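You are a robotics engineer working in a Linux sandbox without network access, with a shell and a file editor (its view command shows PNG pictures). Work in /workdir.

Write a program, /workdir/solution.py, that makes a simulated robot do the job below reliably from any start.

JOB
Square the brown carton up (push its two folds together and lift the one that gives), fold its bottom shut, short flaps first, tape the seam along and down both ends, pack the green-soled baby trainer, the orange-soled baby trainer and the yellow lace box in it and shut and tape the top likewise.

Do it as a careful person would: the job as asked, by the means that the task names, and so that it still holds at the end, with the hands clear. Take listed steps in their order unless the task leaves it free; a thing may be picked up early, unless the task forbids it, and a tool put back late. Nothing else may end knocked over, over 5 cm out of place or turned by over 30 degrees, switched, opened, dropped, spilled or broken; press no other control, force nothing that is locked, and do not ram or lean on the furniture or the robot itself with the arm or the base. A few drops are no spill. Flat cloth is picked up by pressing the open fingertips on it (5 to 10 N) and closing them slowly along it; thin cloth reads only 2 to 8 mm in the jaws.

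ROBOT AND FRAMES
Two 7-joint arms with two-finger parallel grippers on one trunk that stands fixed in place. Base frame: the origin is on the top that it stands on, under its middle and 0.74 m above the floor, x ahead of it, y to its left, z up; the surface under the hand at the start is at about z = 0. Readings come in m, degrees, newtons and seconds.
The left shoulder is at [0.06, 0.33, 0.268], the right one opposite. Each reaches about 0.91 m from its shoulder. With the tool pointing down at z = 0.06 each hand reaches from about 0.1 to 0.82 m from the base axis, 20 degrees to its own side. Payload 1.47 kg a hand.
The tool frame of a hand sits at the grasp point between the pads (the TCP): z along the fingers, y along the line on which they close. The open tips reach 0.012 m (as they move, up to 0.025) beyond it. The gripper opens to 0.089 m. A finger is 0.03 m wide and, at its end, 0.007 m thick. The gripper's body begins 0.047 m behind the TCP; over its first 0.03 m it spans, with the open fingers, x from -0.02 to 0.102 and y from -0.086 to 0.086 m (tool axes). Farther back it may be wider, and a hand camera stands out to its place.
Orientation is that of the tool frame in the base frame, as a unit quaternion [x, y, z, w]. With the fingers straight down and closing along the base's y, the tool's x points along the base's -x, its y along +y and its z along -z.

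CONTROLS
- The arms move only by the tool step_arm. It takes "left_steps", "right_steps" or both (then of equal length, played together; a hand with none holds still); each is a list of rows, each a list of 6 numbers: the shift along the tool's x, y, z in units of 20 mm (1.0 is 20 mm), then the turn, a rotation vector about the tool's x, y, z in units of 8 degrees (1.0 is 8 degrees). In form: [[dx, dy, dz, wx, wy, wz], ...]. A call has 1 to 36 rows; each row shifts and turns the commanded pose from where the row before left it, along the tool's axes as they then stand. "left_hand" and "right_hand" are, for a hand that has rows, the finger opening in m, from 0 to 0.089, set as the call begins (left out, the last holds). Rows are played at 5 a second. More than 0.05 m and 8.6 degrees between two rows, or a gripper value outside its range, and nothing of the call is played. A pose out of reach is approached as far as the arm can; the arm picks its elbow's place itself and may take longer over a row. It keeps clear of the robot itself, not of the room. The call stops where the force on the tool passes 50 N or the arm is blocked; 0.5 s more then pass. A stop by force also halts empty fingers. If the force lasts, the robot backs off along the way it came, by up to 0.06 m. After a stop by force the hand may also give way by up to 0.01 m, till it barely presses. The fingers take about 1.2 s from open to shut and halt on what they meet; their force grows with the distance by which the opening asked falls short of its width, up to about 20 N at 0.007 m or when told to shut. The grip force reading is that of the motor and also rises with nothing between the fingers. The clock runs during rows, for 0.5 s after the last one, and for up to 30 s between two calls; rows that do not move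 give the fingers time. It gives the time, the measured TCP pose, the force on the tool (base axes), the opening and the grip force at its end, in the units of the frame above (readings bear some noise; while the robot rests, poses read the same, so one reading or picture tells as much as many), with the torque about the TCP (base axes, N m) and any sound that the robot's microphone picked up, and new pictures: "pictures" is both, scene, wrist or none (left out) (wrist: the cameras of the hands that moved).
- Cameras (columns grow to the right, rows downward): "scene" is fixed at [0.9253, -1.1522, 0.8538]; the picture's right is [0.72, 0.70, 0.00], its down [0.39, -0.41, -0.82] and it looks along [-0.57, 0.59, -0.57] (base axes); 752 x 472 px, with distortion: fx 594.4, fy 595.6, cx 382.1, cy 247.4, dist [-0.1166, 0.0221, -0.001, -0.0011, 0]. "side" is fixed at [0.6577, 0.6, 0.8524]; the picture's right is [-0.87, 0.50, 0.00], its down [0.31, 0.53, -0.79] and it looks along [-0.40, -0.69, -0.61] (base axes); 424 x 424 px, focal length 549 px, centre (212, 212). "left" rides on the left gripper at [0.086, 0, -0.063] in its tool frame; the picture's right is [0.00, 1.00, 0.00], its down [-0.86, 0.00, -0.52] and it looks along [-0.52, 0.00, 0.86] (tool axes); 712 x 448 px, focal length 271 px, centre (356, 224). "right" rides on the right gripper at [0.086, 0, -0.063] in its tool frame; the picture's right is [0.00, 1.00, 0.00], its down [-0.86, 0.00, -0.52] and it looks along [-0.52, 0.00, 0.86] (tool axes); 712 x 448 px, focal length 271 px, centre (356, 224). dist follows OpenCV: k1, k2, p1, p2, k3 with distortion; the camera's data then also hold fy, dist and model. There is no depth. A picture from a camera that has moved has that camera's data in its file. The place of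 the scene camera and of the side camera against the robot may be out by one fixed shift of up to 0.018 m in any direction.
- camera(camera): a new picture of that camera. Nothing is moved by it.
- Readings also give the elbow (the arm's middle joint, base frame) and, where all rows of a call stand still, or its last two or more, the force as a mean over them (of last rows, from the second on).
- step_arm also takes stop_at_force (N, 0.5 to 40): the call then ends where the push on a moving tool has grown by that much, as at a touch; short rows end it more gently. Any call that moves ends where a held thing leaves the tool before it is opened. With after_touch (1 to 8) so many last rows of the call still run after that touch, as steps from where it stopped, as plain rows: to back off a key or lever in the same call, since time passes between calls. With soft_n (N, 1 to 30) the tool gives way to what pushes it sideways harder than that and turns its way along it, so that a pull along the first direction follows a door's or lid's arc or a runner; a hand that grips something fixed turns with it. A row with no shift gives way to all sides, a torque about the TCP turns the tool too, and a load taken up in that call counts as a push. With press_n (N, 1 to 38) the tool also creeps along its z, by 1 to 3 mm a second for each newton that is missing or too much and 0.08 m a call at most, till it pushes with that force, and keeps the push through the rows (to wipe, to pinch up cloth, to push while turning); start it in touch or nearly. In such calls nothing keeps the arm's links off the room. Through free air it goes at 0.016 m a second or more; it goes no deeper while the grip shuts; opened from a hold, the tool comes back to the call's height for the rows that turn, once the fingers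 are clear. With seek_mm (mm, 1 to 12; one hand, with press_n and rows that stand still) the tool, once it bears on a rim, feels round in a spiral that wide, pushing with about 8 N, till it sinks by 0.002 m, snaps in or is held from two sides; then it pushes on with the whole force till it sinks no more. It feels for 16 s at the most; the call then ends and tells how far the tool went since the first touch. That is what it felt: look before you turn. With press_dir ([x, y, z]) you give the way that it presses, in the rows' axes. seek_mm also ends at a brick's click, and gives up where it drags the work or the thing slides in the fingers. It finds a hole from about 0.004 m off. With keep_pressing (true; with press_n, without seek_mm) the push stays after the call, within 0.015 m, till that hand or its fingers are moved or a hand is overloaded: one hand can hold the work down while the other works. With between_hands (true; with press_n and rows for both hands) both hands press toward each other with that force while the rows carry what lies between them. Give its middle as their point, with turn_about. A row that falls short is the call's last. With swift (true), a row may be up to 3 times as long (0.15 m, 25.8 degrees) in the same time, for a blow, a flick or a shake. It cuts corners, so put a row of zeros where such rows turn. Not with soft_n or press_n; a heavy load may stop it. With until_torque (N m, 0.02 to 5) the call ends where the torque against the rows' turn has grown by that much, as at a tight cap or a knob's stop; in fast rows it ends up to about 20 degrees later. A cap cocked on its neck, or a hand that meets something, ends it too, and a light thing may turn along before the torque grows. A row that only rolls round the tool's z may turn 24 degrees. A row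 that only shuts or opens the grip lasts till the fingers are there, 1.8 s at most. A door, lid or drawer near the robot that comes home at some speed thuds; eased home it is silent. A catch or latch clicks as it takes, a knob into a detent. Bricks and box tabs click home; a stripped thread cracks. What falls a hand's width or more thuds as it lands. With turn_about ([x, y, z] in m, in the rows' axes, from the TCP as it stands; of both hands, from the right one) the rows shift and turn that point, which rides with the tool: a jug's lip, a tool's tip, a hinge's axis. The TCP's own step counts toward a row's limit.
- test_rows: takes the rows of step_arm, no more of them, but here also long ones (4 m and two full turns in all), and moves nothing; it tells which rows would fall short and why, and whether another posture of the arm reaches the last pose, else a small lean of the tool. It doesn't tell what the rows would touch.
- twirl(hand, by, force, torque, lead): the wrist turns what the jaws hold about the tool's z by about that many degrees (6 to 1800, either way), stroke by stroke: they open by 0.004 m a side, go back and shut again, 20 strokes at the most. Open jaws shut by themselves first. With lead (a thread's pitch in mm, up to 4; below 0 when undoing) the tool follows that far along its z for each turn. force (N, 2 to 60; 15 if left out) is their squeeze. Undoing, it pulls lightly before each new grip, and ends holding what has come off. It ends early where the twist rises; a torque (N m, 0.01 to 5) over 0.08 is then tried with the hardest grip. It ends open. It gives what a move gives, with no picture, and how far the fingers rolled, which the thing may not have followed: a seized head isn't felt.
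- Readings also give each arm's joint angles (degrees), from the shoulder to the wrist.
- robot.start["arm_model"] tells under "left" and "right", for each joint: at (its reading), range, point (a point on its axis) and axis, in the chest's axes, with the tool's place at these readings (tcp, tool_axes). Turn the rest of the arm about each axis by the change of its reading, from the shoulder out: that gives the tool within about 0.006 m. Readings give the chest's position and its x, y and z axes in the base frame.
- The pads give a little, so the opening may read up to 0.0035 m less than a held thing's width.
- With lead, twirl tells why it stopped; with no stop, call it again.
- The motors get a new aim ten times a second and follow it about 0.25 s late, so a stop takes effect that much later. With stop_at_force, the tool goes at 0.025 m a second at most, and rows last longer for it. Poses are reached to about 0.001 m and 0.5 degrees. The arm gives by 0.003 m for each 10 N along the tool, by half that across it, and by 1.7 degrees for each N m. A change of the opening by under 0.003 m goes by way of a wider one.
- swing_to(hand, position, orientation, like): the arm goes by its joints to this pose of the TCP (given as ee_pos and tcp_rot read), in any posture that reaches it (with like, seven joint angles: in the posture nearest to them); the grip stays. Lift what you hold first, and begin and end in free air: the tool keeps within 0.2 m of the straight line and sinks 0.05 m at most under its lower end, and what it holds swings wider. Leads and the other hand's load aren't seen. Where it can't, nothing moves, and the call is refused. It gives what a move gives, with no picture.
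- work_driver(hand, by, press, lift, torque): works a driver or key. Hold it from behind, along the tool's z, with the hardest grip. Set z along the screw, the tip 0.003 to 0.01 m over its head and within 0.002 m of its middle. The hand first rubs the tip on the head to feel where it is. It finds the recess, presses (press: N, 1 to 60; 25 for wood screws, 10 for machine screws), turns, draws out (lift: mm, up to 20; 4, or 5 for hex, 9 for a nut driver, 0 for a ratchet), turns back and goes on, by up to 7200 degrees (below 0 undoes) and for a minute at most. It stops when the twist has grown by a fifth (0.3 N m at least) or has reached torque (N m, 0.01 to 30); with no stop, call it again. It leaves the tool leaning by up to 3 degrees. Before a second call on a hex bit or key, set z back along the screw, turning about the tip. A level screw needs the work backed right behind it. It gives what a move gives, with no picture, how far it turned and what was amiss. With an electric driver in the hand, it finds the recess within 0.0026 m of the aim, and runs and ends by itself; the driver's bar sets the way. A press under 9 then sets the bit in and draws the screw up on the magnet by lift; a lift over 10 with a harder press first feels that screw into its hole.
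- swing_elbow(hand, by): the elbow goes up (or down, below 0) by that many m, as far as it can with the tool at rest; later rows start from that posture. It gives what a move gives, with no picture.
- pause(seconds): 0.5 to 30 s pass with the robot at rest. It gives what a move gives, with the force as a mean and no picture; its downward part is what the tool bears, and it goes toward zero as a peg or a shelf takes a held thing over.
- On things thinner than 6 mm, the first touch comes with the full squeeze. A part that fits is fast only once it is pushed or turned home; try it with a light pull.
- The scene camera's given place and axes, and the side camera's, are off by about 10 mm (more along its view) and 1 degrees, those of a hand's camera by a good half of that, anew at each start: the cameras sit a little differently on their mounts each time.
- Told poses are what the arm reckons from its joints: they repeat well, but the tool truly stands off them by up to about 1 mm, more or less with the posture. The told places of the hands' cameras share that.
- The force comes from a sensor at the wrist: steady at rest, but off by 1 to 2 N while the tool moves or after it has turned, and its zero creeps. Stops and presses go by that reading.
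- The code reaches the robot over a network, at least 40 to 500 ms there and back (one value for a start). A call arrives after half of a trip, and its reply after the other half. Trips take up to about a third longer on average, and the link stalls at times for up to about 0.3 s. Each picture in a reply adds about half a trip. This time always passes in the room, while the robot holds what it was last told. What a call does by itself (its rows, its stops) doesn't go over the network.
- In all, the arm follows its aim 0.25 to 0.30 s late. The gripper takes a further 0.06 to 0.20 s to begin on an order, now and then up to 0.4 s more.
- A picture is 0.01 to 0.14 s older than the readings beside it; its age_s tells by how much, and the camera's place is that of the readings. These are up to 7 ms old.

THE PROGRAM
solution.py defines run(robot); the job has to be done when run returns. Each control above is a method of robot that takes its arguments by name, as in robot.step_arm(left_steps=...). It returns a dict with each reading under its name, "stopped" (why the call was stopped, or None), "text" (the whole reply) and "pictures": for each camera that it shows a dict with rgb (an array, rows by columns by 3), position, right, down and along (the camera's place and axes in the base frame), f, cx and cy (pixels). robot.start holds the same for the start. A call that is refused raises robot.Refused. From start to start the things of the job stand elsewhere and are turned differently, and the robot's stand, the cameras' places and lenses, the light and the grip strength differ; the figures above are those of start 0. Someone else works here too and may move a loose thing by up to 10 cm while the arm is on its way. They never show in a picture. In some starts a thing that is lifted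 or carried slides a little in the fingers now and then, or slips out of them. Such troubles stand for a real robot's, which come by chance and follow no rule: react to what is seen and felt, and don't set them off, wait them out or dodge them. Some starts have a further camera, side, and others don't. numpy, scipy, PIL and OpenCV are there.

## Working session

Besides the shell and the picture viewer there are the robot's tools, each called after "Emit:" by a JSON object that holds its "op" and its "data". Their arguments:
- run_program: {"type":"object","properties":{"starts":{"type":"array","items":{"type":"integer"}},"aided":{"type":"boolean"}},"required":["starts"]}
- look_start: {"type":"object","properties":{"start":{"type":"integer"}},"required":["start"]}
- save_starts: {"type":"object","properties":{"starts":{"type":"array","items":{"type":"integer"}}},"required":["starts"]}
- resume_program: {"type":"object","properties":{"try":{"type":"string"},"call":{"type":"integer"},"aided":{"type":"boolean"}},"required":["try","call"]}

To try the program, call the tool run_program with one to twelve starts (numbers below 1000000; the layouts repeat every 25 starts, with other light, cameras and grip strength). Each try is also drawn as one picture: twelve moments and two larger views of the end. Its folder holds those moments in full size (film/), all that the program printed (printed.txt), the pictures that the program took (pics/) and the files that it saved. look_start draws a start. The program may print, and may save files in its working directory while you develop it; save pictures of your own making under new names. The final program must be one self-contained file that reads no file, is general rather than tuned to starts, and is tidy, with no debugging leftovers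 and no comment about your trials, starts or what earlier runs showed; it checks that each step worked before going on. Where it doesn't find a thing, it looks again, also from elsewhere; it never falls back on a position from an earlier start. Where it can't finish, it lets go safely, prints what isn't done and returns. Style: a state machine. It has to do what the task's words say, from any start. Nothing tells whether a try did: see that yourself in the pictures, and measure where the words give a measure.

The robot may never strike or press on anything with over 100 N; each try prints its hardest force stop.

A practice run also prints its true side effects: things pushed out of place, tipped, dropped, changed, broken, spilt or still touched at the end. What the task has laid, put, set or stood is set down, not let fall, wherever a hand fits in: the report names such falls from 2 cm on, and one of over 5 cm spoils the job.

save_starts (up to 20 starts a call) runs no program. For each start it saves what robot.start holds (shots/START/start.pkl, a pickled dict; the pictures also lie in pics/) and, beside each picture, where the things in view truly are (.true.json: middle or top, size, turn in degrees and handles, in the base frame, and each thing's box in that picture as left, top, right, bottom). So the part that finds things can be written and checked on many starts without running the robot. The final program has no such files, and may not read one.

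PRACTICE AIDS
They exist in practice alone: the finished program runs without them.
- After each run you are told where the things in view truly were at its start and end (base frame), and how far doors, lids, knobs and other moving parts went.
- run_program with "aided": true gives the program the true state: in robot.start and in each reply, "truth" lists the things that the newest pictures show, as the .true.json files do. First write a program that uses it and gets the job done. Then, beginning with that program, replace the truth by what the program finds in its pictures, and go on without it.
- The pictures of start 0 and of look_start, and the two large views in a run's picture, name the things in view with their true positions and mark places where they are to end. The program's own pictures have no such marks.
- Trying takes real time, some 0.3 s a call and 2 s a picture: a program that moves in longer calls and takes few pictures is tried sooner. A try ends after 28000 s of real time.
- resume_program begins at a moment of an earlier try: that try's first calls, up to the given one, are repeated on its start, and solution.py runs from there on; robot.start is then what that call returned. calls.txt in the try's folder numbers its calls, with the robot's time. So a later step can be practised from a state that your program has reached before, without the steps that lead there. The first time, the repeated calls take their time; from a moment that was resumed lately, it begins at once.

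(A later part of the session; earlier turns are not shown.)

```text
truly, at the start (base frame, m): brown carton middle [0.15, -0.133, 0.002], turned -94.0 degrees; green-soled baby trainer middle [0.168, 0.215, 0.029], turned -85.0 degrees; brown carton inside top [0.11, -0.131, 0.079], turned -94.0 degrees; orange-soled baby trainer middle [0.161, 0.111, 0.029], turned -85.0 degrees; yellow lace box middle [-0.003, 0.214, 0.013], turned -99.0 degrees; leaflet middle [0.499, -0.089, 0.133], turned -87.0 degrees; brown carton front top flap middle [0.233, -0.139, 0.002], turned to 0.0 degrees (shut 90.0, open 0.0); brown carton left top flap middle [0.232, -0.104, 0.008], turned to 0.0 degrees (shut 90.0, open 0.0); brown carton back top flap middle [0.223, -0.289, 0.011], turned to 0.0 degrees (shut 90.0, open 0.0); brown carton left wall middle [0.152, -0.098, 0.008], turned to 2.0 degrees (shut 90.0, open 0.0); brown carton back wall middle [0.139, -0.283, 0.011], turned to 178.0 degrees (shut 90.0, open 0.0); notebook middle [0.501, 0.295, 0.007], turned -10.0 degrees; brown carton left bottom flap middle [0.073, -0.093, 0.008], turned to 0.0 degrees (shut 90.0, open 0.0); brown carton front bottom flap middle [0.066, -0.128, 0.002], turned to 0.0 degrees (shut 90.0, open 0.0); brown carton back bottom flap middle [0.055, -0.277, 0.011], turned to 0.0 degrees (shut 90.0, open 0.0); red tape gun middle [0.194, -0.538, 0.029], turned 28.0 degrees
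truly, at the end (base frame, m): brown carton middle [0.348, -0.03, 0.047], turned -91.0 degrees; green-soled baby trainer middle [0.278, -0.061, 0.036], turned -179.0 degrees; brown carton inside top [0.271, -0.029, 0.008], turned -91.0 degrees; orange-soled baby trainer middle [0.222, -0.01, 0.035], turned -178.0 degrees; yellow lace box middle [0.327, 0.026, 0.02], turned -91.0 degrees; brown carton left top flap middle [0.273, 0.042, 0.089], turned to 90.0 degrees (shut 90.0, open 0.0); brown carton right top flap middle [0.269, -0.105, 0.089], turned to 90.0 degrees (shut 90.0, open 0.0); brown carton back top flap middle [0.233, -0.034, 0.093], turned to 90.3 degrees (shut 90.0, open 0.0); brown carton front top flap middle [0.31, -0.029, 0.093], turned to 90.3 degrees (shut 90.0, open 0.0); brown carton left wall middle [0.272, 0.08, 0.047], turned to 87.7 degrees (shut 90.0, open 0.0); brown carton right wall middle [0.27, -0.144, 0.047], turned to 87.7 degrees (shut 90.0, open 0.0); brown carton back wall middle [0.195, -0.034, 0.047], turned to 92.3 degrees (shut 90.0, open 0.0); brown carton left bottom flap middle [0.273, 0.042, 0.005], turned to 89.7 degrees (shut 90.0, open 0.0); leaflet middle [0.499, -0.089, 0.133], turned -87.0 degrees; brown carton back bottom flap middle [0.233, -0.034, 0.002], turned to 90.0 degrees (shut 90.0, open 0.0); brown carton front bottom flap middle [0.31, -0.029, 0.002], turned to 90.0 degrees (shut 90.0, open 0.0)
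truly, parts that move: brown carton front top flap turns from 90 (shut) to 0 (open) degrees: 0 at the start, -1.7 to 90.8 on the way, 90.3 at the end; brown carton left top flap turns from 90 (shut) to 0 (open) degrees: 0 at the start, 0 to 107.4 on the way, 90 at the end; brown carton back top flap turns from 90 (shut) to 0 (open) degrees: 0 at the start, -0.2 to 90.3 on the way, 90.3 at the end; brown carton left wall turns from 90 (shut) to 0 (open) degrees: 2 at the start, 2 to 135 on the way, 87.7 at the end; brown carton back wall turns from 90 (shut) to 0 (open) degrees: 178 at the start, 45 to 178 on the way, 92.3 at the end; brown carton left bottom flap turns from 90 (shut) to 0 (open) degrees: 0 at the start, 0 to 151 on the way, 89.7 at the end; brown carton front bottom flap turns from 90 (shut) to 0 (open) degrees: 0 at the start, 0 to 90.3 on the way, 90 at the end; brown carton back bottom flap turns from 90 (shut) to 0 (open) degrees: 0 at the start, 0 to 90.3 on the way, 90 at the end

start 48: the program ran to its end; ended at 1269 s after 657 calls; force stops 0; side effects: none; picture: runs/074_start48/film.png
truly, at the start (base frame, m): green-soled baby trainer middle [0.265, 0.221, 0.029], turned 146.0 degrees; brown carton inside top [0.086, -0.095, 0.079], turned -90.0 degrees; orange-soled baby trainer middle [0.225, 0.076, 0.029], turned 65.0 degrees; yellow lace box middle [0.001, 0.141, 0.013], turned 175.0 degrees; leaflet middle [0.485, -0.17, 0.133], turned -90.0 degrees; notebook middle [0.501, 0.295, 0.007], turned -10.0 degrees; brown carton back top flap middle [0.21, -0.245, 0.011], turned to 0.0 degrees (shut 90.0, open 0.0); brown carton front top flap middle [0.21, -0.095, 0.002], turned to 0.0 degrees (shut 90.0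, open 0.0); brown carton left top flap middle [0.206, -0.06, 0.008], turned to 0.0 degrees (shut 90.0, open 0.0); brown carton right top flap middle [0.206, -0.28, 0.004], turned to -0.0 degrees (shut 90.0, open 0.0); brown carton back wall middle [0.126, -0.245, 0.011], turned to 178.0 degrees (shut 90.0, open 0.0); brown carton left wall middle [0.126, -0.06, 0.008], turned to 2.0 degrees (shut 90.0, open 0.0); brown carton right wall middle [0.126, -0.28, 0.004], turned to 2.0 degrees (shut 90.0, open 0.0)
truly, at the end (base frame, m): brown carton middle [0.347, -0.03, 0.047], turned -91.0 degrees; green-soled baby trainer middle [0.278, -0.059, 0.036], turned -179.0 degrees; brown carton inside top [0.271, -0.029, 0.008], turned -91.0 degrees; orange-soled baby trainer middle [0.225, -0.008, 0.035], turned 174.0 degrees; yellow lace box middle [0.326, 0.03, 0.02], turned -91.0 degrees; brown carton left top flap middle [0.273, 0.041, 0.089], turned to 90.0 degrees (shut 90.0, open 0.0); brown carton right top flap middle [0.268, -0.106, 0.089], turned to 90.0 degrees (shut 90.0, open 0.0); brown carton back top flap middle [0.232, -0.035, 0.093], turned to 90.3 degrees (shut 90.0, open 0.0); brown carton front top flap middle [0.309, -0.03, 0.093], turned to 90.3 degrees (shut 90.0, open 0.0); brown carton left wall middle [0.272, 0.08, 0.047], turned to 87.7 degrees (shut 90.0, open 0.0); brown carton right wall middle [0.269, -0.144, 0.047], turned to 87.7 degrees (shut 90.0, open 0.0); brown carton back wall middle [0.194, -0.034, 0.047], turned to 92.3 degrees (shut 90.0, open 0.0); leaflet middle [0.485, -0.17, 0.133], turned -90.0 degrees; brown carton left bottom flap middle [0.273, 0.041, 0.005], turned to 89.7 degrees (shut 90.0, open 0.0); brown carton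 back bottom flap middle [0.232, -0.035, 0.002], turned to 90.0 degrees (shut 90.0, open 0.0); brown carton front bottom flap middle [0.309, -0.03, 0.002], turned to 90.0 degrees (shut 90.0, open 0.0)
truly, parts that move: brown carton back top flap turns from 90 (shut) to 0 (open) degrees: 0 at the start, -0.2 to 90.3 on the way, 90.3 at the end; brown carton front top flap turns from 90 (shut) to 0 (open) degrees: 0 at the start, -1.3 to 90.8 on the way, 90.3 at the end; brown carton left top flap turns from 90 (shut) to 0 (open) degrees: 0 at the start, 0 to 107.3 on the way, 90 at the end; brown carton right top flap turns from 90 (shut) to 0 (open) degrees: -0 at the start, -0 to 109.8 on the way, 90 at the end; brown carton back wall turns from 90 (shut) to 0 (open) degrees: 178 at the start, 45 to 178 on the way, 92.3 at the end; brown carton left wall turns from 90 (shut) to 0 (open) degrees: 2 at the start, 2 to 135 on the way, 87.7 at the end; brown carton right wall turns from 90 (shut) to 0 (open) degrees: 2 at the start, 2 to 135 on the way, 87.7 at the end; brown carton left bottom flap turns from 90 (shut) to 0 (open) degrees: 0 at the start, 0 to 149.4 on the way, 89.7 at the end

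start 49: the program ran to its end; ended at 1231 s after 626 calls; force stops 0; side effects: none; picture: runs/074_start49/film.png
truly, at the start (base frame, m): brown carton middle [0.126, -0.145, 0.002], turned -90.0 degrees; green-soled baby trainer middle [0.196, 0.211, 0.029], turned -169.0 degrees; brown carton inside top [0.086, -0.145, 0.079], turned -90.0 degrees; orange-soled baby trainer middle [0.206, 0.06, 0.029], turned -86.0 degrees; yellow lace box middle [0.029, 0.116, 0.013], turned -2.0 degrees; leaflet middle [0.485, -0.22, 0.133], turned -90.0 degrees; brown carton front top flap middle [0.21, -0.145, 0.002], turned to 0.0 degrees (shut 90.0, open 0.0); brown carton back top flap middle [0.21, -0.295, 0.011], turned to 0.0 degrees (shut 90.0, open 0.0); brown carton left top flap middle [0.206, -0.11, 0.008], turned to 0.0 degrees (shut 90.0, open 0.0); notebook middle [0.501, 0.245, 0.007], turned -10.0 degrees; brown carton left wall middle [0.126, -0.11, 0.008], turned to 2.0 degrees (shut 90.0, open 0.0); brown carton back wall middle [0.126, -0.295, 0.011], turned to 178.0 degrees (shut 90.0, open 0.0)
truly, at the end (base frame, m): brown carton middle [0.359, -0.027, 0.047], turned -88.0 degrees; green-soled baby trainer middle [0.289, -0.062, 0.036], turned -177.0 degrees; brown carton inside top [0.283, -0.029, 0.008], turned -88.0 degrees; orange-soled baby trainer middle [0.233, -0.011, 0.035], turned -177.0 degrees; yellow lace box middle [0.335, 0.027, 0.02], turned -88.0 degrees; brown carton left top flap middle [0.282, 0.042, 0.089], turned to 90.0 degrees (shut 90.0, open 0.0); brown carton right top flap middle [0.283, -0.106, 0.089], turned to 90.0 degrees (shut 90.0, open 0.0); brown carton back top flap middle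 [0.244, -0.036, 0.093], turned to 90.3 degrees (shut 90.0, open 0.0); brown carton front top flap middle [0.321, -0.028, 0.093], turned to 90.3 degrees (shut 90.0, open 0.0); brown carton left wall middle [0.279, 0.08, 0.047], turned to 87.7 degrees (shut 90.0, open 0.0); brown carton right wall middle [0.285, -0.144, 0.047], turned to 87.7 degrees (shut 90.0, open 0.0); brown carton back wall middle [0.206, -0.037, 0.047], turned to 92.3 degrees (shut 90.0, open 0.0); leaflet middle [0.485, -0.22, 0.133], turned -90.0 degrees; brown carton left bottom flap middle [0.282, 0.042, 0.005], turned to 89.7 degrees (shut 90.0, open 0.0); brown carton back bottom flap middle [0.244, -0.036, 0.002], turned to 90.0 degrees (shut 90.0, open 0.0); brown carton front bottom flap middle [0.321, -0.028, 0.002], turned to 90.0 degrees (shut 90.0, open 0.0)
truly, parts that move: brown carton front top flap turns from 90 (shut) to 0 (open) degrees: 0 at the start, -1.6 to 90.8 on the way, 90.3 at the end; brown carton back top flap turns from 90 (shut) to 0 (open) degrees: 0 at the start, 0 to 90.3 on the way, 90.3 at the end; brown carton left top flap turns from 90 (shut) to 0 (open) degrees: 0 at the start, 0 to 107.4 on the way, 90 at the end; brown carton left wall turns from 90 (shut) to 0 (open) degrees: 2 at the start, 2 to 135 on the way, 87.7 at the end; brown carton back wall turns from 90 (shut) to 0 (open) degrees: 178 at the start, 45 to 178 on the way, 92.3 at the end; brown carton back bottom flap turns from 90 (shut) to 0 (open) degrees: 0 at the start, 0 to 90.3 on the way, 90 at the end; brown carton left bottom flap turns from 90 (shut) to 0 (open) degrees: 0 at the start, 0 to 151.3 on the way, 89.7 at the end; brown carton front bottom flap turns from 90 (shut) to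 0 (open) degrees: 0 at the start, 0 to 90.3 on the way, 90 at the end

start 51: the program ran to its end; ended at 1292 s after 697 calls; force stops 0; side effects: none; picture: runs/074_start51/film.png
truly, at the start (base frame, m): brown carton middle [0.126, -0.095, 0.002], turned -90.0 degrees; green-soled baby trainer middle [0.217, 0.288, 0.029], turned 122.0 degrees; brown carton inside top [0.086, -0.095, 0.079], turned -90.0 degrees; orange-soled baby trainer middle [0.227, 0.104, 0.029], turned 63.0 degrees; yellow lace box middle [0.1, 0.083, 0.013], turned -81.0 degrees; leaflet middle [0.485, -0.17, 0.133], turned -90.0 degrees; notebook middle [0.501, 0.295, 0.007], turned -10.0 degrees; brown carton back top flap middle [0.21, -0.245, 0.011], turned to 0.0 degrees (shut 90.0, open 0.0); brown carton front top flap middle [0.21, -0.095, 0.002], turned to 0.0 degrees (shut 90.0, open 0.0); brown carton left top flap middle [0.206, -0.06, 0.008], turned to 0.0 degrees (shut 90.0, open 0.0); brown carton back wall middle [0.126, -0.245, 0.011], turned to 178.0 degrees (shut 90.0, open 0.0); brown carton left wall middle [0.126, -0.06, 0.008], turned to 2.0 degrees (shut 90.0, open 0.0)
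truly, at the end (base frame, m): brown carton middle [0.346, -0.031, 0.047], turned -90.0 degrees; green-soled baby trainer middle [0.276, -0.061, 0.036], turned -179.0 degrees; brown carton inside top [0.269, -0.03, 0.008], turned -90.0 degrees; orange-soled baby trainer middle [0.223, -0.008, 0.036], turned 174.0 degrees; yellow lace box middle [0.324, 0.029, 0.02], turned 89.0 degrees; brown carton left top flap middle [0.271, 0.041, 0.089], turned to 90.0 degrees (shut 90.0, open 0.0); brown carton right top flap middle [0.267, -0.107, 0.089], turned to 90.0 degrees (shut 90.0, open 0.0); brown carton back top flap middle [0.23, -0.035, 0.093], turned to 90.2 degrees (shut 90.0, open 0.0); brown carton front top flap middle [0.308, -0.03, 0.093], turned to 90.3 degrees (shut 90.0, open 0.0); brown carton right wall middle [0.268, -0.145, 0.047], turned to 87.9 degrees (shut 90.0, open 0.0); brown carton left wall middle [0.27, 0.079, 0.047], turned to 87.9 degrees (shut 90.0, open 0.0); brown carton back wall middle [0.192, -0.035, 0.047], turned to 92.1 degrees (shut 90.0, open 0.0); leaflet middle [0.485, -0.17, 0.133], turned -90.0 degrees; brown carton left bottom flap middle [0.271, 0.041, 0.005], turned to 89.7 degrees (shut 90.0, open 0.0); brown carton back bottom flap middle [0.23, -0.035, 0.002], turned to 90.0 degrees (shut 90.0, open 0.0); brown carton front bottom flap middle [0.308, -0.03, 0.002], turned to 90.0 degrees (shut 90.0, open 0.0)
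truly, parts that move: brown carton back top flap turns from 90 (shut) to 0 (open) degrees: 0 at the start, -0.5 to 90.3 on the way, 90.2 at the end; brown carton front top flap turns from 90 (shut) to 0 (open) degrees: 0 at the start, -1.1 to 90.8 on the way, 90.3 at the end; brown carton left top flap turns from 90 (shut) to 0 (open) degrees: 0 at the start, 0 to 107.3 on the way, 90 at the end; brown carton back wall turns from 90 (shut) to 0 (open) degrees: 178 at the start, 45 to 178 on the way, 92.1 at the end; brown carton left wall turns from 90 (shut) to 0 (open) degrees: 2 at the start, 2 to 135 on the way, 87.9 at the end; brown carton back bottom flap turns from 90 (shut) to 0 (open) degrees: 0 at the start, 0 to 90.4 on the way, 90 at the end; brown carton left bottom flap turns from 90 (shut) to 0 (open) degrees: 0 at the start, 0 to 151.8 on the way, 89.7 at the end; brown carton front bottom flap turns from 90 (shut) to 0 (open) degrees: 0 at the start, 0 to 90.3 on the way, 90 at the end
clear_bench: the green-soled trainer is not where it was

start 57: the program ran to its end; ended at 1266 s after 669 calls; force stops 0; side effects: none; picture: runs/074_start57/film.png
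truly, at the start (base frame, m): brown carton middle [0.226, -0.113, 0.002], turned -100.0 degrees; green-soled baby trainer middle [0.21, 0.31, 0.029], turned -106.0 degrees; brown carton inside top [0.187, -0.106, 0.079], turned -100.0 degrees; orange-soled baby trainer middle [0.248, 0.116, 0.029], turned 115.0 degrees; yellow lace box middle [0.065, 0.165, 0.013], turned 0.0 degrees; leaflet middle [0.49, -0.222, 0.133], turned -91.0 degrees; notebook middle [0.501, 0.295, 0.007], turned -10.0 degrees; brown carton back top flap middle [0.282, -0.275, 0.011], turned to 0.0 degrees (shut 90.0, open 0.0); pen pot middle [0.501, -0.635, 0.049], turned -90.0 degrees; brown carton left top flap middle [0.311, -0.093, 0.008], turned to 0.0 degrees (shut 90.0, open 0.0); brown carton left wall middle [0.232, -0.078, 0.008], turned to 2.0 degrees (shut 90.0, open 0.0)
truly, at the end (base frame, m): brown carton middle [0.349, -0.03, 0.047], turned -91.0 degrees; green-soled baby trainer middle [0.279, -0.06, 0.036], turned -179.0 degrees; brown carton inside top [0.272, -0.03, 0.008], turned -91.0 degrees; yellow lace box middle [0.327, 0.031, 0.02], turned 89.0 degrees; brown carton left top flap middle [0.274, 0.041, 0.089], turned to 90.0 degrees (shut 90.0, open 0.0); brown carton right top flap middle [0.27, -0.106, 0.089], turned to 90.0 degrees (shut 90.0, open 0.0); brown carton back top flap middle [0.233, -0.035, 0.093], turned to 90.2 degrees (shut 90.0, open 0.0); brown carton front top flap middle [0.311, -0.03, 0.093], turned to 90.3 degrees (shut 90.0, open 0.0); brown carton left wall middle [0.273, 0.079, 0.047], turned to 87.7 degrees (shut 90.0, open 0.0); brown carton right wall middle [0.271, -0.145, 0.047], turned to 87.7 degrees (shut 90.0, open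 0.0); brown carton back wall middle [0.195, -0.035, 0.047], turned to 92.3 degrees (shut 90.0, open 0.0); brown carton left bottom flap middle [0.274, 0.041, 0.005], turned to 89.7 degrees (shut 90.0, open 0.0); leaflet middle [0.49, -0.222, 0.133], turned -91.0 degrees; brown carton back bottom flap middle [0.233, -0.035, 0.002], turned to 90.0 degrees (shut 90.0, open 0.0); brown carton front bottom flap middle [0.311, -0.03, 0.002], turned to 90.0 degrees (shut 90.0, open 0.0)
truly, parts that move: brown carton back top flap turns from 90 (shut) to 0 (open) degrees: 0 at the start, -0.1 to 90.3 on the way, 90.2 at the end; brown carton left top flap turns from 90 (shut) to 0 (open) degrees: 0 at the start, -0.1 to 108.4 on the way, 90 at the end; brown carton left wall turns from 90 (shut) to 0 (open) degrees: 2 at the start, 2 to 135 on the way, 87.7 at the end; brown carton front top flap turns from 90 (shut) to 0 (open) degrees: 0 at the start, -0.8 to 90.8 on the way, 90.3 at the end; brown carton back wall turns from 90 (shut) to 0 (open) degrees: 178 at the start, 45 to 178 on the way, 92.3 at the end; brown carton back bottom flap turns from 90 (shut) to 0 (open) degrees: 0 at the start, 0 to 90.3 on the way, 90 at the end; brown carton left bottom flap turns from 90 (shut) to 0 (open) degrees: 0 at the start, 0 to 150.6 on the way, 89.7 at the end; brown carton front bottom flap turns from 90 (shut) to 0 (open) degrees: 0 at the start, 0 to 90.3 on the way, 90 at the end

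start 62: the program ran to its end; ended at 1451 s after 706 calls; force stops 0; side effects: none; picture: runs/074_start62/film.png
truly, at the start (base frame, m): green-soled baby trainer middle [0.154, 0.219, 0.029], turned -4.0 degrees; brown carton inside top [0.128, -0.114, 0.079], turned -85.0 degrees; orange-soled baby trainer middle [0.248, 0.164, 0.029], turned -164.0 degrees; yellow lace box middle [0.022, 0.162, 0.013], turned -124.0 degrees; leaflet middle [0.434, -0.106, 0.133], turned -95.0 degrees; notebook middle [0.501, 0.295, 0.007], turned -10.0 degrees; brown carton left top flap middle [0.244, -0.067, 0.008], turned to 0.0 degrees (shut 90.0, open 0.0); brown carton front top flap middle [0.251, -0.102, 0.002], turned to 0.0 degrees (shut 90.0, open 0.0); brown carton back top flap middle [0.265, -0.251, 0.011], turned to 0.0 degrees (shut 90.0, open 0.0); brown carton right top flap middle [0.264, -0.287, 0.004], turned to -0.0 degrees (shut 90.0, open 0.0); brown carton left wall middle [0.164, -0.075, 0.008], turned to 2.0 degrees (shut 90.0, open 0.0); brown carton back wall middle [0.181, -0.259, 0.011], turned to 178.0 degrees (shut 90.0, open 0.0); brown carton right wall middle [0.185, -0.294, 0.004], turned to 2.0 degrees (shut 90.0, open 0.0); brown carton left bottom flap middle [0.084, -0.082, 0.008], turned to 0.0 degrees (shut 90.0, open 0.0); brown carton front bottom flap middle [0.084, -0.118, 0.002], turned to 0.0 degrees (shut 90.0, open 0.0); brown carton back bottom flap middle [0.098, -0.267, 0.011], turned to 0.0 degrees (shut 90.0, open 0.0)
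truly, at the end (base frame, m): brown carton middle [0.348, -0.033, 0.047], turned -90.0 degrees; green-soled baby trainer middle [0.278, -0.059, 0.036], turned -179.0 degrees; brown carton inside top [0.271, -0.032, 0.008], turned -90.0 degrees; orange-soled baby trainer middle [0.223, -0.01, 0.035], turned 180.0 degrees; yellow lace box middle [0.326, 0.029, 0.02], turned -91.0 degrees; red tape gun middle [0.283, -0.552, 0.029], turned -14.0 degrees; pen pot middle [0.501, -0.635, 0.049], turned -90.0 degrees; notebook middle [0.501, 0.295, 0.007], turned -10.0 degrees; brown carton left top flap middle [0.272, 0.041, 0.089], turned to 90.0 degrees (shut 90.0, open 0.0); brown carton left wall middle [0.272, 0.079, 0.047], turned to 89.3 degrees (shut 90.0, open 0.0); brown carton right wall middle [0.27, -0.145, 0.047], turned to 89.3 degrees (shut 90.0, open 0.0)
truly, parts that move: brown carton left top flap turns from 90 (shut) to 0 (open) degrees: 0 at the start, -0.3 to 107.4 on the way, 90 at the end; brown carton front top flap turns from 90 (shut) to 0 (open) degrees: 0 at the start, -1.5 to 91.2 on the way, 90.3 at the end; brown carton back top flap turns from 90 (shut) to 0 (open) degrees: 0 at the start, -1.4 to 90.3 on the way, 90.3 at the end; brown carton right top flap turns from 90 (shut) to 0 (open) degrees: -0 at the start, -0 to 112 on the way, 90 at the end; brown carton left wall turns from 90 (shut) to 0 (open) degrees: 2 at the start, 2 to 135 on the way, 89.3 at the end; brown carton back wall turns from 90 (shut) to 0 (open) degrees: 178 at the start, 45 to 178 on the way, 90.7 at the end; brown carton right wall turns from 90 (shut) to 0 (open) degrees: 2 at the start, 2 to 135 on the way, 89.3 at the end; brown carton left bottom flap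 turns from 90 (shut) to 0 (open) degrees: 0 at the start, 0 to 152.4 on the way, 89.7 at the end
```

```bash
cd /workdir; cp -r src tmp/src_074; grep -n -B8 -A3 "EXC" runs/074_start75/log.txt | cut -c1-220; R=074 N=8 W=160 ./lg 'FORCE|SEE|EXC|route' | head -70
```

```text
388-  581 st l 290,339,144 F 0,-0,-0 w66 | 
389-    see green-  272,339 180 n1 q0.81 e -1,-0,-0  
390-  583 st l 292,340,85 F -0,0,0 w66 | 
391-    see still green- True q0.68 d1 a0 e -1,-0,-0
392-  585 st l 292,339,44 F 0,0,-0 w66 | 
393-    see still green- True q0.45 d3 a2 e -1,-0,-0
394-  587 st l 292,339,45 F -1,0,4 w40 | 
395-  588 st l 292,339,144 F 0,-0,-0 w0 |  stopped in row 8 (left hand): the held thing left the tool; the commanded pose is now the measured one
396:EXC ['pack', 'pick', 'follow'] a move of the left hand was cut short
397-== back_off t=1087 call 588
398-  589 st l 292,340,274 F -0,0,0 w0 | 
399-== free_hands t=1093 call 589
--
569-  822 st r 255,-170,369 F 0,0,-1 w66 | 
570-  827 st r 85,-549,139 F 0,0,-1 w66 | 
571-    see tape g  128,-527 13 n1 q0.98 e -0,-6,-1  
572-  829 st r 87,-549,81 F 0,-0,-0 w66 | 
573-  830 st r 87,-549,39 F 0,0,0 w66 | 
574-  831 st r 87,-549,39 F -0,1,0 w22 | 
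575-  832 st r 87,-549,140 F 0,0,-0 w22 |  heard: thud
576-  833 sw l 313,352,363 F 0,-1,-0 w89 |  stopped (right hand): the held thing left the tool; the commanded pose is now the measured one off 3,-8,-4,81,-4,102,-12 got -4,-43,-0,130,-0,92,-5 from -5,-44,-0,132,-0,92,-5
577:EXC ['put_gun_back', 'carry_gun', 'carry', 'lay_down', 'ready_alone', 'rest', 'travel', '<genexpr>', 'swing'] the left arm was stopped on its way
578-== back_off t=1544 call 833
579-  834 st r 87,-563,269 F 0,0,0 w0 | 
580-== free_hands t=1550 call 834
# runs/074_start45
    SEE carton flat 126,-100 -0 n1 q0.90 e -0,-5,-0  
    SEE carton flat 229,-15 -8 n1 q1.00 e 1,-6,0  
    SEE carton flat 235,-4 -1 n1 q0.97 e 0,-6,-0  
    SEE carton inverted 257,-38 -1 n3 q0.60 e -0,-4,0 -1,-13,-1,-6,0 
    SEE carton inverted 274,-40 0 n3 q0.66 e 2,-5,0 -1,-12,0,-8,-1 
    SEE tape g  160,-529 9 n1 q0.96 e -2,-3,0  
    SEE orange  313,280 -0 n1 q0.89 e -5,-1,-1  
    SEE green-  341,368 -180 n1 q0.87 e -5,-0,-1  
# runs/074_start46
EXC ['clear_bench', 'set_aside', 'carry', 'lay_down', 'leave_at', 'spot'] the orange-soled trainer is not where it was
    SEE carton flat 125,-100 -0 n1 q0.89 e -1,-5,-0  
    SEE carton flat 231,-6 -3 n2 q0.99 e -0,-5,-0  
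    SEE carton flat 235,-4 -1 n1 q0.97 e -0,-5,0  
    SEE tape g  156,-530 9 n1 q0.97 e -5,-4,-1  
    SEE tape g  158,-529 9 n1 q0.98 e -5,-4,-0  
    SEE tape g  158,-530 9 n1 q0.99 e -5,-4,-0  
    SEE tape g  157,-528 8 n1 q0.99 e -5,-3,-0  
# runs/074_start47
    SEE carton flat 149,-138 -4 n1 q0.97 e -1,-5,-0  
# runs/074_start48
    SEE carton flat 126,-100 0 n1 q0.88 e 0,-5,0  
    SEE carton flat 231,-11 -5 n1 q0.97 e 1,-5,-0  
# runs/074_start49
    SEE orange  330,276 12 n1 q0.72 e 1,-4,-5  
    SEE carton flat 126,-151 -0 n1 q0.92 e -0,-6,-0  
    SEE carton flat 223,-11 -1 n1 q0.97 e -0,-5,0  
    SEE carton flat 231,-2 -1 n1 q0.96 e -1,-5,0  
# runs/074_start50
    SEE green-  -10,-636 146 n1 q0.81 e -1,1,4  
  67 sw r -1,-644,144 F 7,5,5 w66 |  FORCE
    SEE carton on its side 257,-42 2 n1 q0.91 e -2,-5,-0 4 
  547 sw r 261,-247,291 F -10,-4,-7 w40 |  FORCE
  548 sw r 282,340,144 F -9,-5,-6 w40 |  FORCE
  684 sw r 279,-212,431 F -2,-5,-8 w22 |  FORCE
EXC ['put_gun_back', 'carry_gun', 'carry', 'lay_down', 'ready_alone', 'ready'] the work is out of reach for the right arm
    SEE tape g  17,154 -179 n1 q0.99 e 7,-8,1  
# runs/074_start51
  585 sw r 301,-183,155 F 9,-0,2 w22 |  FORCE
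  591 sw r 255,-169,370 F 10,1,2 w22 |  FORCE
  598 sw r 236,-348,391 F 11,1,2 w55 |  FORCE
  599 sw r 187,-402,387 F 11,2,2 w55 |  FORCE
  600 sw r 131,-429,376 F 11,3,2 w55 |  FORCE
  601 sw r 46,-524,132 F 10,4,2 w55 |  FORCE
  602 sw r 49,-564,120 F 10,4,1 w55 |  FORCE
  690 sw r 408,-100,630 F -10,-3,-1 w55 |  FORCE
# runs/074_start57
    SEE orange  315,253 0 n1 q0.79 e 5,2,1  
# runs/074_start62
    SEE green-  155,219 86 n1 q0.57 e 0,-1,0  
    SEE carton flat 167,-115 6 n1 q0.90 e 0,-5,1  
    SEE carton flat 228,-11 0 n1 q0.95 e -0,-5,0  
  157 sw l 298,-83,613 F -5,-5,11 w30 |  FORCE
  159 sw l 233,136,105 F -5,-5,6 w30 |  FORCE
# runs/074_start67
    SEE carton flat 240,-5 7 n1 q0.97 e 0,-5,-0  
    SEE carton flat 234,-2 1 n1 q0.95 e 0,-5,-0  
    SEE tape g  203,-527 178 n1 q0.98 e -2,-6,0  
# runs/074_start75
EXC ['pack', 'pick', 'follow'] a move of the left hand was cut short
    SEE inside green- False n0 42,361,29 0
EXC ['put_gun_back', 'carry_gun', 'carry', 'lay_down', 'ready_alone', 'rest', 'travel', '<genexpr>', 'swing'] the left arm was stopped on its way
    SEE tape g  NO n0 q0.00 e 0,0,0  
    SEE fallen tape g 90 q0.57 141,-632 -6 ('141,-629,46', -5.0, 90)
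    SEE tape g  167,-582 -110 n1 q0.89 e -4,-9,-1  
    SEE tape g  174,-584 -109 n1 q0.80 e -4,-2,0  
    SEE tape g  17,148 -179 n1 q0.78 e -2,-2,0  
# runs/074_start92
    SEE carton on its side 258,-40 2 n1 q0.91 e -2,-4,0 4 
    SEE still lace b False q0.32 d60 a0 e 61,-35,1
```

View /workdir/runs/074_start75/film.png

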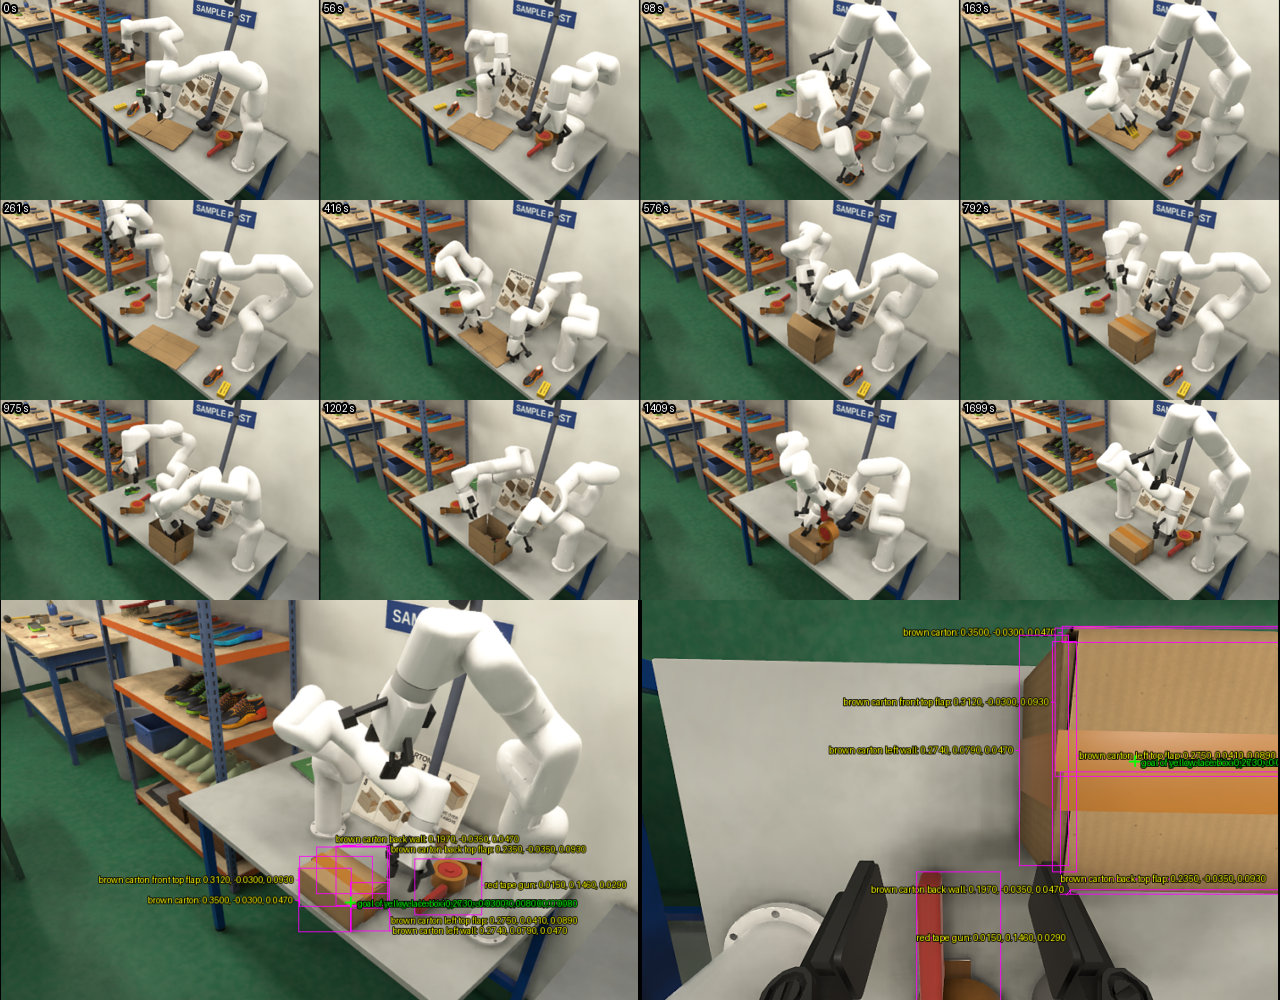

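```bash
cd /workdir && cat src/a_geom.py; sed -n '1,/    def plan/p' src/b_arm.py; sed -n '/        def near_the_tree/,/    def swing(/p' src/b_arm.py
```

```text
"""Squares up a flat carton, shuts and tapes its bottom, packs it, and shuts and tapes its top.

Lengths are in metres and angles in degrees; a pose is a 4 x 4 matrix in the base frame.
The job is the state machine in class Job; Eyes finds things, Rig moves the arms.
"""
import collections
import functools
import itertools
import re

import cv2
import numpy as np
from numpy.linalg import inv, norm
from scipy.ndimage import map_coordinates
from scipy.optimize import least_squares
from scipy.spatial.transform import Rotation

LEFT, RIGHT = 'left', 'right'
HANDS = (LEFT, RIGHT)
SIDE = {LEFT: 1, RIGHT: -1}
OTHER = {LEFT: RIGHT, RIGHT: LEFT}
X, Y, Z = np.eye(3)
OPEN = 0.089


class Trouble(Exception):
    """A step did not come out as it should."""


# ---------------------------------------------------------------- geometry

def sin(angle):
    return np.sin(np.radians(angle))


def cos(angle):
    return np.cos(np.radians(angle))


def wrap(angle, period=360):
    return (angle + period / 2) % period - period / 2


def shift(*offset):
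    T = np.eye(4)
    T[:3, 3] = np.ravel(offset)
    return T


def turn(axis, angle):
    T = np.eye(4)
    T[:3, :3] = Rotation.from_rotvec(np.radians(angle) * np.asarray(axis)).as_matrix()
    return T


def on_table(x, y, yaw=0.0):
    return shift(x, y, 0) @ turn(Z, yaw)


def yaw_of(T):
    return np.degrees(np.arctan2(T[1, 0], T[0, 0]))


def raised(T, height):
    return shift(0, 0, height) @ T


def apply(T, points):
    return np.asarray(points, float) @ T[:3, :3].T + T[:3, 3]


def down(heading):
    """The tool pointing down, with its camera toward the heading."""
    return turn(Z, heading) @ turn(X, 180)


def gap(a, b):
    """Distance and angle between two poses."""
    cosine = (np.trace(a[:3, :3].T @ b[:3, :3]) - 1) / 2
    return norm(a[:3, 3] - b[:3, 3]), np.degrees(np.arccos(np.clip(cosine, -1, 1)))


def near(a, b, distance, angle):
    return np.less_equal(gap(a, b), (distance, angle)).all()


def rotation_vector(T):
    return Rotation.from_matrix(T[:3, :3]).as_rotvec(degrees=True)


def blend(a, b, share):
    T = a @ turn(rotation_vector(inv(a) @ b), share)
    T[:3, 3] += share * (b[:3, 3] - a[:3, 3])
    return T


def fill_in(ways, step, angle):
    """Cuts each hand's list of poses into short steps that the hands take together."""
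    paths = {hand: [way[0]] for hand, way in ways.items()}
    for i in range(1, max(map(len, ways.values()))):
        legs = {hand: (paths[hand][-1], way[min(i, len(way) - 1)]) for hand, way in ways.items()}
        count = max(1, int(np.ceil(max(np.max(np.divide(gap(*leg), (step, angle))) for leg in legs.values()))))
        for hand, leg in legs.items():
            paths[hand] += [blend(*leg, (k + 1) / count) for k in range(count)]
    return paths


class Block:
    """A box in a frame, given by its ranges along that frame's axes."""

    def __init__(self, frame, *ranges):
        self.frame = frame @ shift(np.mean(ranges, axis=1))
        self.back = inv(self.frame)
        self.half = np.ptp(ranges, axis=1) / 2

    def distance(self, points):
        excess = np.abs(apply(self.back, points)) - self.half
        return norm(np.maximum(excess, 0), axis=-1) + np.minimum(excess.max(-1), 0)

    def hides(self, eye, points):
        """Whether the box is in the way from the eye to each point."""
        eye = apply(self.back, eye)
        rays = apply(self.back, points) - eye + 1e-9
        entering, leaving = np.sort([(side * self.half - eye) / rays for side in (-1, 1)], axis=0)
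        return np.maximum(entering.max(-1), 0) < np.minimum(leaving.min(-1), 1)


def nearest(blocks, points):
    return min(block.distance(points).min() for block in blocks)


# ---------------------------------------------------------------- the arms

def chain(link, radius, *points):
    """Balls (link, x, y, z, radius) that fill a tube through the points."""
    balls = []
        count = int(np.ceil(norm(np.subtract(a, b)) / (0.9 * radius)))
        balls += [(link, *p, radius) for p in np.linspace(a, b, count, endpoint=False)]
    return balls + [(link, *points[-1], radius)]


def spin(axis, radians):
    """Rotation matrices about one coordinate axis."""
    i, j = (axis + 1) % 3, (axis + 2) % 3
    R = np.zeros(np.shape(radians) + (3, 3))
    R[..., axis, axis] = 1
    R[..., i, i] = R[..., j, j] = np.cos(radians)
    R[..., j, i] = np.sin(radians)
    R[..., i, j] = -R[..., j, i]
    return R


class Arm:
    """Kinematics of one arm, and its shape as balls. Q is a stack of postures."""

    LIMITS = np.array([[-175, 175], [-116, 118], [-175, 175], [-3, 181], [-175, 175], [-95, 178], [-175, 175]])
    LINKS = np.array([[0, 0, 0], [0, 0, 0], [0, 0, 0], [0.0525, 0, 0.293], [-0.0775, 0, 0.3425],
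                      [0, 0, 0], [-0.076, 0, 0.2469]])
    SHAPE = np.array(
        chain(0, 0.052, (0, 0, -0.22), (0, 0, 0))
        + chain(2, 0.046, (0, 0.075, 0), (0, 0.072, 0.11), (0, 0, 0.15), (0, 0, 0.21))
        + chain(3, 0.046, (0.026, 0, 0.25), (0.0525, 0.022, 0.293))
        + chain(4, 0.043, (0, -0.065, 0), (-0.0775, -0.06, 0.08), (-0.0775, 0.014, 0.11), (-0.0775, 0, 0.23))
        + chain(5, 0.032, (0, -0.035, -0.105), (0, -0.06, -0.055))
        + chain(6, 0.042, (0, -0.047, 0), (0, 0.02, 0), (-0.076, 0, 0), (-0.076, 0, 0.09))
        + [(7, 0, y, -0.115, 0.037) for y in (-0.015, 0.015)] + [(7, 0, y, -0.075, 0.032) for y in (-0.022, 0.022)]
        + [(7, -0.038, 0, -0.095, 0.024), (7, 0.088, 0, -0.072, 0.02), (7, 0.06, 0, -0.098, 0.015)])
    TOOL_FLIP = np.array([-1, -1, 1])

    def __init__(self, side):
        self.shoulder = np.array([0.06, 0.33 * side, 0.268])
        self.sense = np.array([-side, 1] * 3 + [-side], float)
        self.link = self.SHAPE[:, 0].astype(int)
        self.centres = self.SHAPE[:, 1:4] * [1, -side, 1]
        self.radii = self.SHAPE[:, 4]
        a, b = self.link[:, None], self.link[None]
        self.pairs = np.nonzero((a <= 2) & (b >= 5) | (a == 0) & (b >= 3) | (a == 4) & (b == 7)
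                                | (a == 2) & (b == 4) & (self.centres[None, :, 2] > 0.15))

    def frames(self, Q):
        """Axes and origins of the base, the six inner links and the tool."""
        Q = np.radians(np.atleast_2d(Q)) * self.sense
        R, P = [np.tile(np.eye(3), (len(Q), 1, 1))], [np.tile(self.shoulder, (len(Q), 1))]
        for i in range(7):
            P.append(P[-1] + R[-1] @ self.LINKS[i])
            R.append(R[-1] @ spin(1 if i % 2 else 2, Q[:, i]))
        R[-1] = R[-1] * self.TOOL_FLIP
        return np.stack(R, 1), np.stack(P, 1)

    def tool(self, q):
        R, P = self.frames(q)
        T = shift(P[0, 7])
        T[:3, :3] = R[0, 7]
        return T

    def balls(self, Q, extra):
        """Centres and radii of the arm's balls, followed by extra ones that ride on the tool."""
        R, P = self.frames(Q)
        link = np.r_[self.link, np.full(len(extra), 7)]
        centres = np.vstack([self.centres, extra[:, :3]])
        return P[:, link] + np.einsum('nkij,kj->nki', R[:, link], centres), np.r_[self.radii, extra[:, 3]]

    def spare_travel(self, Q):
        return np.minimum(Q - self.LIMITS[:, 0], self.LIMITS[:, 1] - Q).min(-1)

    def pitch(self, Q):
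        """How far the tool is tipped from pointing down, about the line between its pads."""
        up = self.frames(Q)[0][:, 7, 2]
        return np.degrees(np.arctan2(up[:, 0], -up[:, 2]))

    def postures(self, T):
        """All postures that put the tool at T, one for each branch and setting of the last joint."""
        rolls = np.arange(-170, 171, 5.0)
        q7 = np.radians(np.tile(rolls, 2)) * self.sense[6]
        R6 = (T[:3, :3] * self.TOOL_FLIP) @ spin(2, -q7)
        reach = T[:3, 3] - R6 @ self.LINKS[6] - self.shoulder
        upper, fore = self.LINKS[3], self.LINKS[4]
        with np.errstate(invalid='ignore'):
            bend = np.arccos(((reach ** 2).sum(1) - upper @ upper - fore @ fore) / (2 * norm(upper) * norm(fore)))
            q4 = np.arctan2(upper[0], upper[2]) - np.arctan2(fore[0], fore[2]) + bend
            in_forearm = spin(1, -q4) @ upper + fore
            in_wrist = np.einsum('nji,nj->ni', R6, reach)
            q5 = np.arcsin(-in_wrist[:, 1] / in_forearm[:, 0])
        q5[len(rolls):] = np.pi - q5[len(rolls):]
        q6 = np.arctan2(in_forearm[:, 0] * np.cos(q5), in_forearm[:, 2]) - np.arctan2(in_wrist[:, 0], in_wrist[:, 2])
        R3 = R6 @ spin(1, -q6) @ spin(2, -q5) @ spin(1, -q4)
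        Q = np.column_stack([np.arctan2(R3[:, 1, 2], R3[:, 0, 2]), np.arccos(np.clip(R3[:, 2, 2], -1, 1)),
                             np.arctan2(R3[:, 2, 1], -R3[:, 2, 0]), q4, q5, q6, q7])
        Q = np.vstack([Q, Q * [1, -1, 1, 1, 1, 1, 1] + [np.pi, 0, np.pi, 0, 0, 0, 0]])
        Q = wrap(np.degrees(Q) * self.sense)
        return Q[self.spare_travel(Q) > 0]

    def follow(self, Q, path):
        """The postures by which step_arm takes the tool along the path from each of Q, and the worst miss."""
        Q = np.atleast_2d(Q)
        track, miss = [], np.zeros(len(Q))
        for T in path:
            for gain in (0.5, 1, 1):
                R, P = self.frames(Q)
                axes = np.stack([R[:, i + 1, :, 1 if i % 2 else 2] * self.sense[i] for i in range(7)], 1)
                J = np.concatenate([np.cross(axes, P[:, 7:] - P[:, 1:]), 0.3 * axes], 2)
                E = T[:3, :3] @ R[:, 7].transpose(0, 2, 1)
                error = np.c_[T[:3, 3] - P[:, 7], 0.15 * (E[:, [2, 0, 1], [1, 2, 0]] - E[:, [1, 2, 0], [2, 0, 1]])]
                step = J @ np.linalg.solve(J.transpose(0, 2, 1) @ J + 1e-5 * np.eye(6), error[..., None])
                Q = Q + gain * np.degrees(step[..., 0])
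            miss = np.maximum(miss, norm(error, axis=1))
            track.append(Q)
        return np.stack(track, 1), miss


def tip_length(width):
    """How far the fingertips reach beyond the TCP at an opening."""
    return np.interp(width, [0, 0.03, 0.06, 0.075, OPEN], [0.0245, 0.024, 0.021, 0.017, 0.012])


def finger_balls(width):
    tip = tip_length(width)
    return np.array([(0, s * (width / 2 + out), tip - back, 0.014) for s in (-1, 1)
                     for out, back in ((0.003, 0.012), (0.008, 0.036), (0.018, 0.06), (0.028, 0.08))])


NO_BALLS, HAND_BALLS = np.zeros((0, 4)), Arm.SHAPE[Arm.SHAPE[:, 0] == 7, 1:]
BASE = np.eye(4)
MAST = [Block(BASE, (-0.02, 0.02), (-0.02, 0.02), (0, 2)), Block(BASE, (-0.09, 0.07), (-0.035, 0.035), (0, 0.11))]
TABLE_TOP = Block(BASE, (-2, 2), (-2, 2), (-1, 0))
ARM_FEET = [Block(on_table(0.06, 0.33 * side), (-0.05, 0.05), (-0.05, 0.05), (0, 1)) for side in (1, -1)]
FENCE = [Block(BASE, (0.61, 2), (-2, 2), (0, 2)), Block(BASE, (-2, -0.31), (-2, 2), (0, 2)),
         Block(BASE, (0.18, 2), (0.5, 2), (0, 2)), Block(BASE, (-2, 2), (0.48, 2), (0, 0.2)),
         Block(BASE, (-2, 2), (-2, -0.86), (0, 0.2)), Block(BASE, (0.46, 2), (-2, -0.59), (0, 0.16)),
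         Block(BASE, (-2, -0.15), (0.1, 2), (0, 0.16))]
REST = np.array([-5.0, -44, 0, 132, 0, 92, -5])
SHOULDER_BACK = np.array([135.0, -12, -115, 43, 12, 124, 0])
EASY, FAIR, TOO_AWKWARD = 1.3, 3, 25


class Rig:
    """Moves the arms, keeping them clear of each other and of the known obstacles."""

    def __init__(self, robot):
        self.robot = robot
        self.reply = robot.start
        self.arms = {hand: Arm(SIDE[hand]) for hand in HANDS}
        self.aim = {hand: self.pose(hand) for hand in HANDS}
        self.load = {hand: NO_BALLS for hand in HANDS}
        self.obstacles = {'table': [TABLE_TOP], 'mast': MAST, 'fence': FENCE}
        self.dead_ends = collections.defaultdict(list)
        self.sounds = []

    # readings

    def pose(self, hand):
        T = shift(self.reply[hand + '_ee_pos'])
        T[:3, :3] = Rotation.from_quat(self.reply[hand + '_tcp_rot']).as_matrix()
        return T

    def joints(self, hand):
        return np.array(self.reply[hand + '_joint angles'], float)

    def force(self, hand):
        return np.array(self.reply[hand + '_ft_force'], float)

    def width(self, hand):
        return self.reply[hand + '_width']

    # planning

    def balls(self, hand, Q):
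        return self.arms[hand].balls(Q, np.vstack([finger_balls(self.width(hand)), self.load[hand]]))

    def clearance(self, hand, Q, touching=None):
        """For each posture the arm's distance from itself and from the room.

        With touching, the obstacles it names do not count, nor do the fingers and their load.
        """
        arm = self.arms[hand]
        centres, radii = self.balls(hand, Q)
        i, j = arm.pairs
        own = (norm(centres[:, i] - centres[:, j], axis=2) - radii[i] - radii[j]).min(1)
        moving = slice(np.count_nonzero(arm.link == 0), len(radii) if touching is None else len(arm.link))
        blocks = [b for name, group in self.obstacles.items() if name not in (touching or ()) for b in group]
        room = np.min([(b.distance(centres[:, moving]) - radii[moving]).min(1) for b in blocks], axis=0)
        trunk, held = slice(np.count_nonzero(arm.link <= 4)), slice(len(arm.link), None)
        return own, np.minimum(room, ball_gap(centres[:, trunk], radii[trunk], centres[:, held], radii[held]))

    def spacing(self, hand, Q):
        """For each posture the arm's distance from the other arm as it stands."""
        return ball_gap(*self.balls(hand, Q), *self.balls(OTHER[hand], self.joints(OTHER[hand])))

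    def tracks(self, hand, path, alone):
        """The joint tracks by which the arm can follow a path, with their strain, the easiest first.

        An arm is reluctant to turn its wrist over, and if it works alone, to turn its shoulder round.
        """
        arm = self.arms[hand]
        starts = arm.postures(path[0])
        for posture in self.dead_ends[hand]:
            starts = starts[np.abs(starts - posture).max(1) > 40]
        if not len(starts):
            return []
        Q, miss = arm.follow(starts, path)
        jump = np.abs(np.diff(Q, axis=1, prepend=Q[:, :1])).max((1, 2))
        strain = (shortfall(arm.spare_travel(Q).min(1), 22, 6) + (jump / 25) ** 2 + 1000 * (miss > 0.01)
                  + ((Q[:, :, [1, 2, 4]] / [90, 200, 200]) ** 2).sum(2).mean(1)
                  + (2 + 3 * alone) * (Q[:, 0, 5] < 0) + alone * ((Q[:, 0, [0, 2]] / 135) ** 4).sum(1)
                  + (((Q[:, 0] - self.joints(hand)) / [250, 250, 250, 250, 250, 250, 600]) ** 2).sum(1))
        Q = Q[:, spread(len(path), 40)]
        return [(strain[k], Q[k]) for k in np.argsort(strain) if strain[k] < TOO_AWKWARD]

    def plan(self, ways, touching=(), partner=None, limit=TOO_AWKWARD):
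        def near_the_tree(scatter, tree):
            return tree[random.integers(len(tree))][-1] + random.normal(0, 1.5 * scatter, 7) * random.integers(2, size=7)

        def grow(tree, target):
            branch = min(tree, key=lambda branch: norm((branch[-1] - target) * [1, 1, 1, 1, 0.6, 0.6, 0.3]))
            tree.append([*branch, advance(branch[-1], target)])
            return tree[-1] if (tree[-1][-1] != branch[-1]).any() else tree.pop()

        if at_ends[2, 1] < 0.01:
            return None
        if attempt < 2 and advance(start, goal) is goal:
            return [goal]
        trees = [[start]], [[goal]]
        for k in range(700):
            sample = (over_the_way, wrist_high, near_the_tree)[0 if lever > 0.1 else k // 2 % 3]
            branch = grow(trees[k % 2], sample(random.uniform(5, min(25 + k / 4, 60)), trees[k % 2]))
            other = grow(trees[1 - k % 2], branch[-1])
            if other[-1] is branch[-1]:
                way, stops = (other + branch[::-1] if k % 2 else branch + other[::-1]), [start]
                while len(way) > 1:
                    beyond = range(len(way) - 1 - (len(stops) == 1), 1, -1)
                    way = way[next((i for i in beyond if advance(way[0], way[i]) is way[i]), 1):]
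                    stops.append(way[0])
                return stops[1:]
        return None

    # motion

    def take_in(self, reply):
        self.reply = reply
        for line in reply['text'].splitlines():
            if line.startswith('heard:'):
                self.sounds += [word.strip() for word in line[6:].split(',')]

    def swing(self, hand, goal):
```

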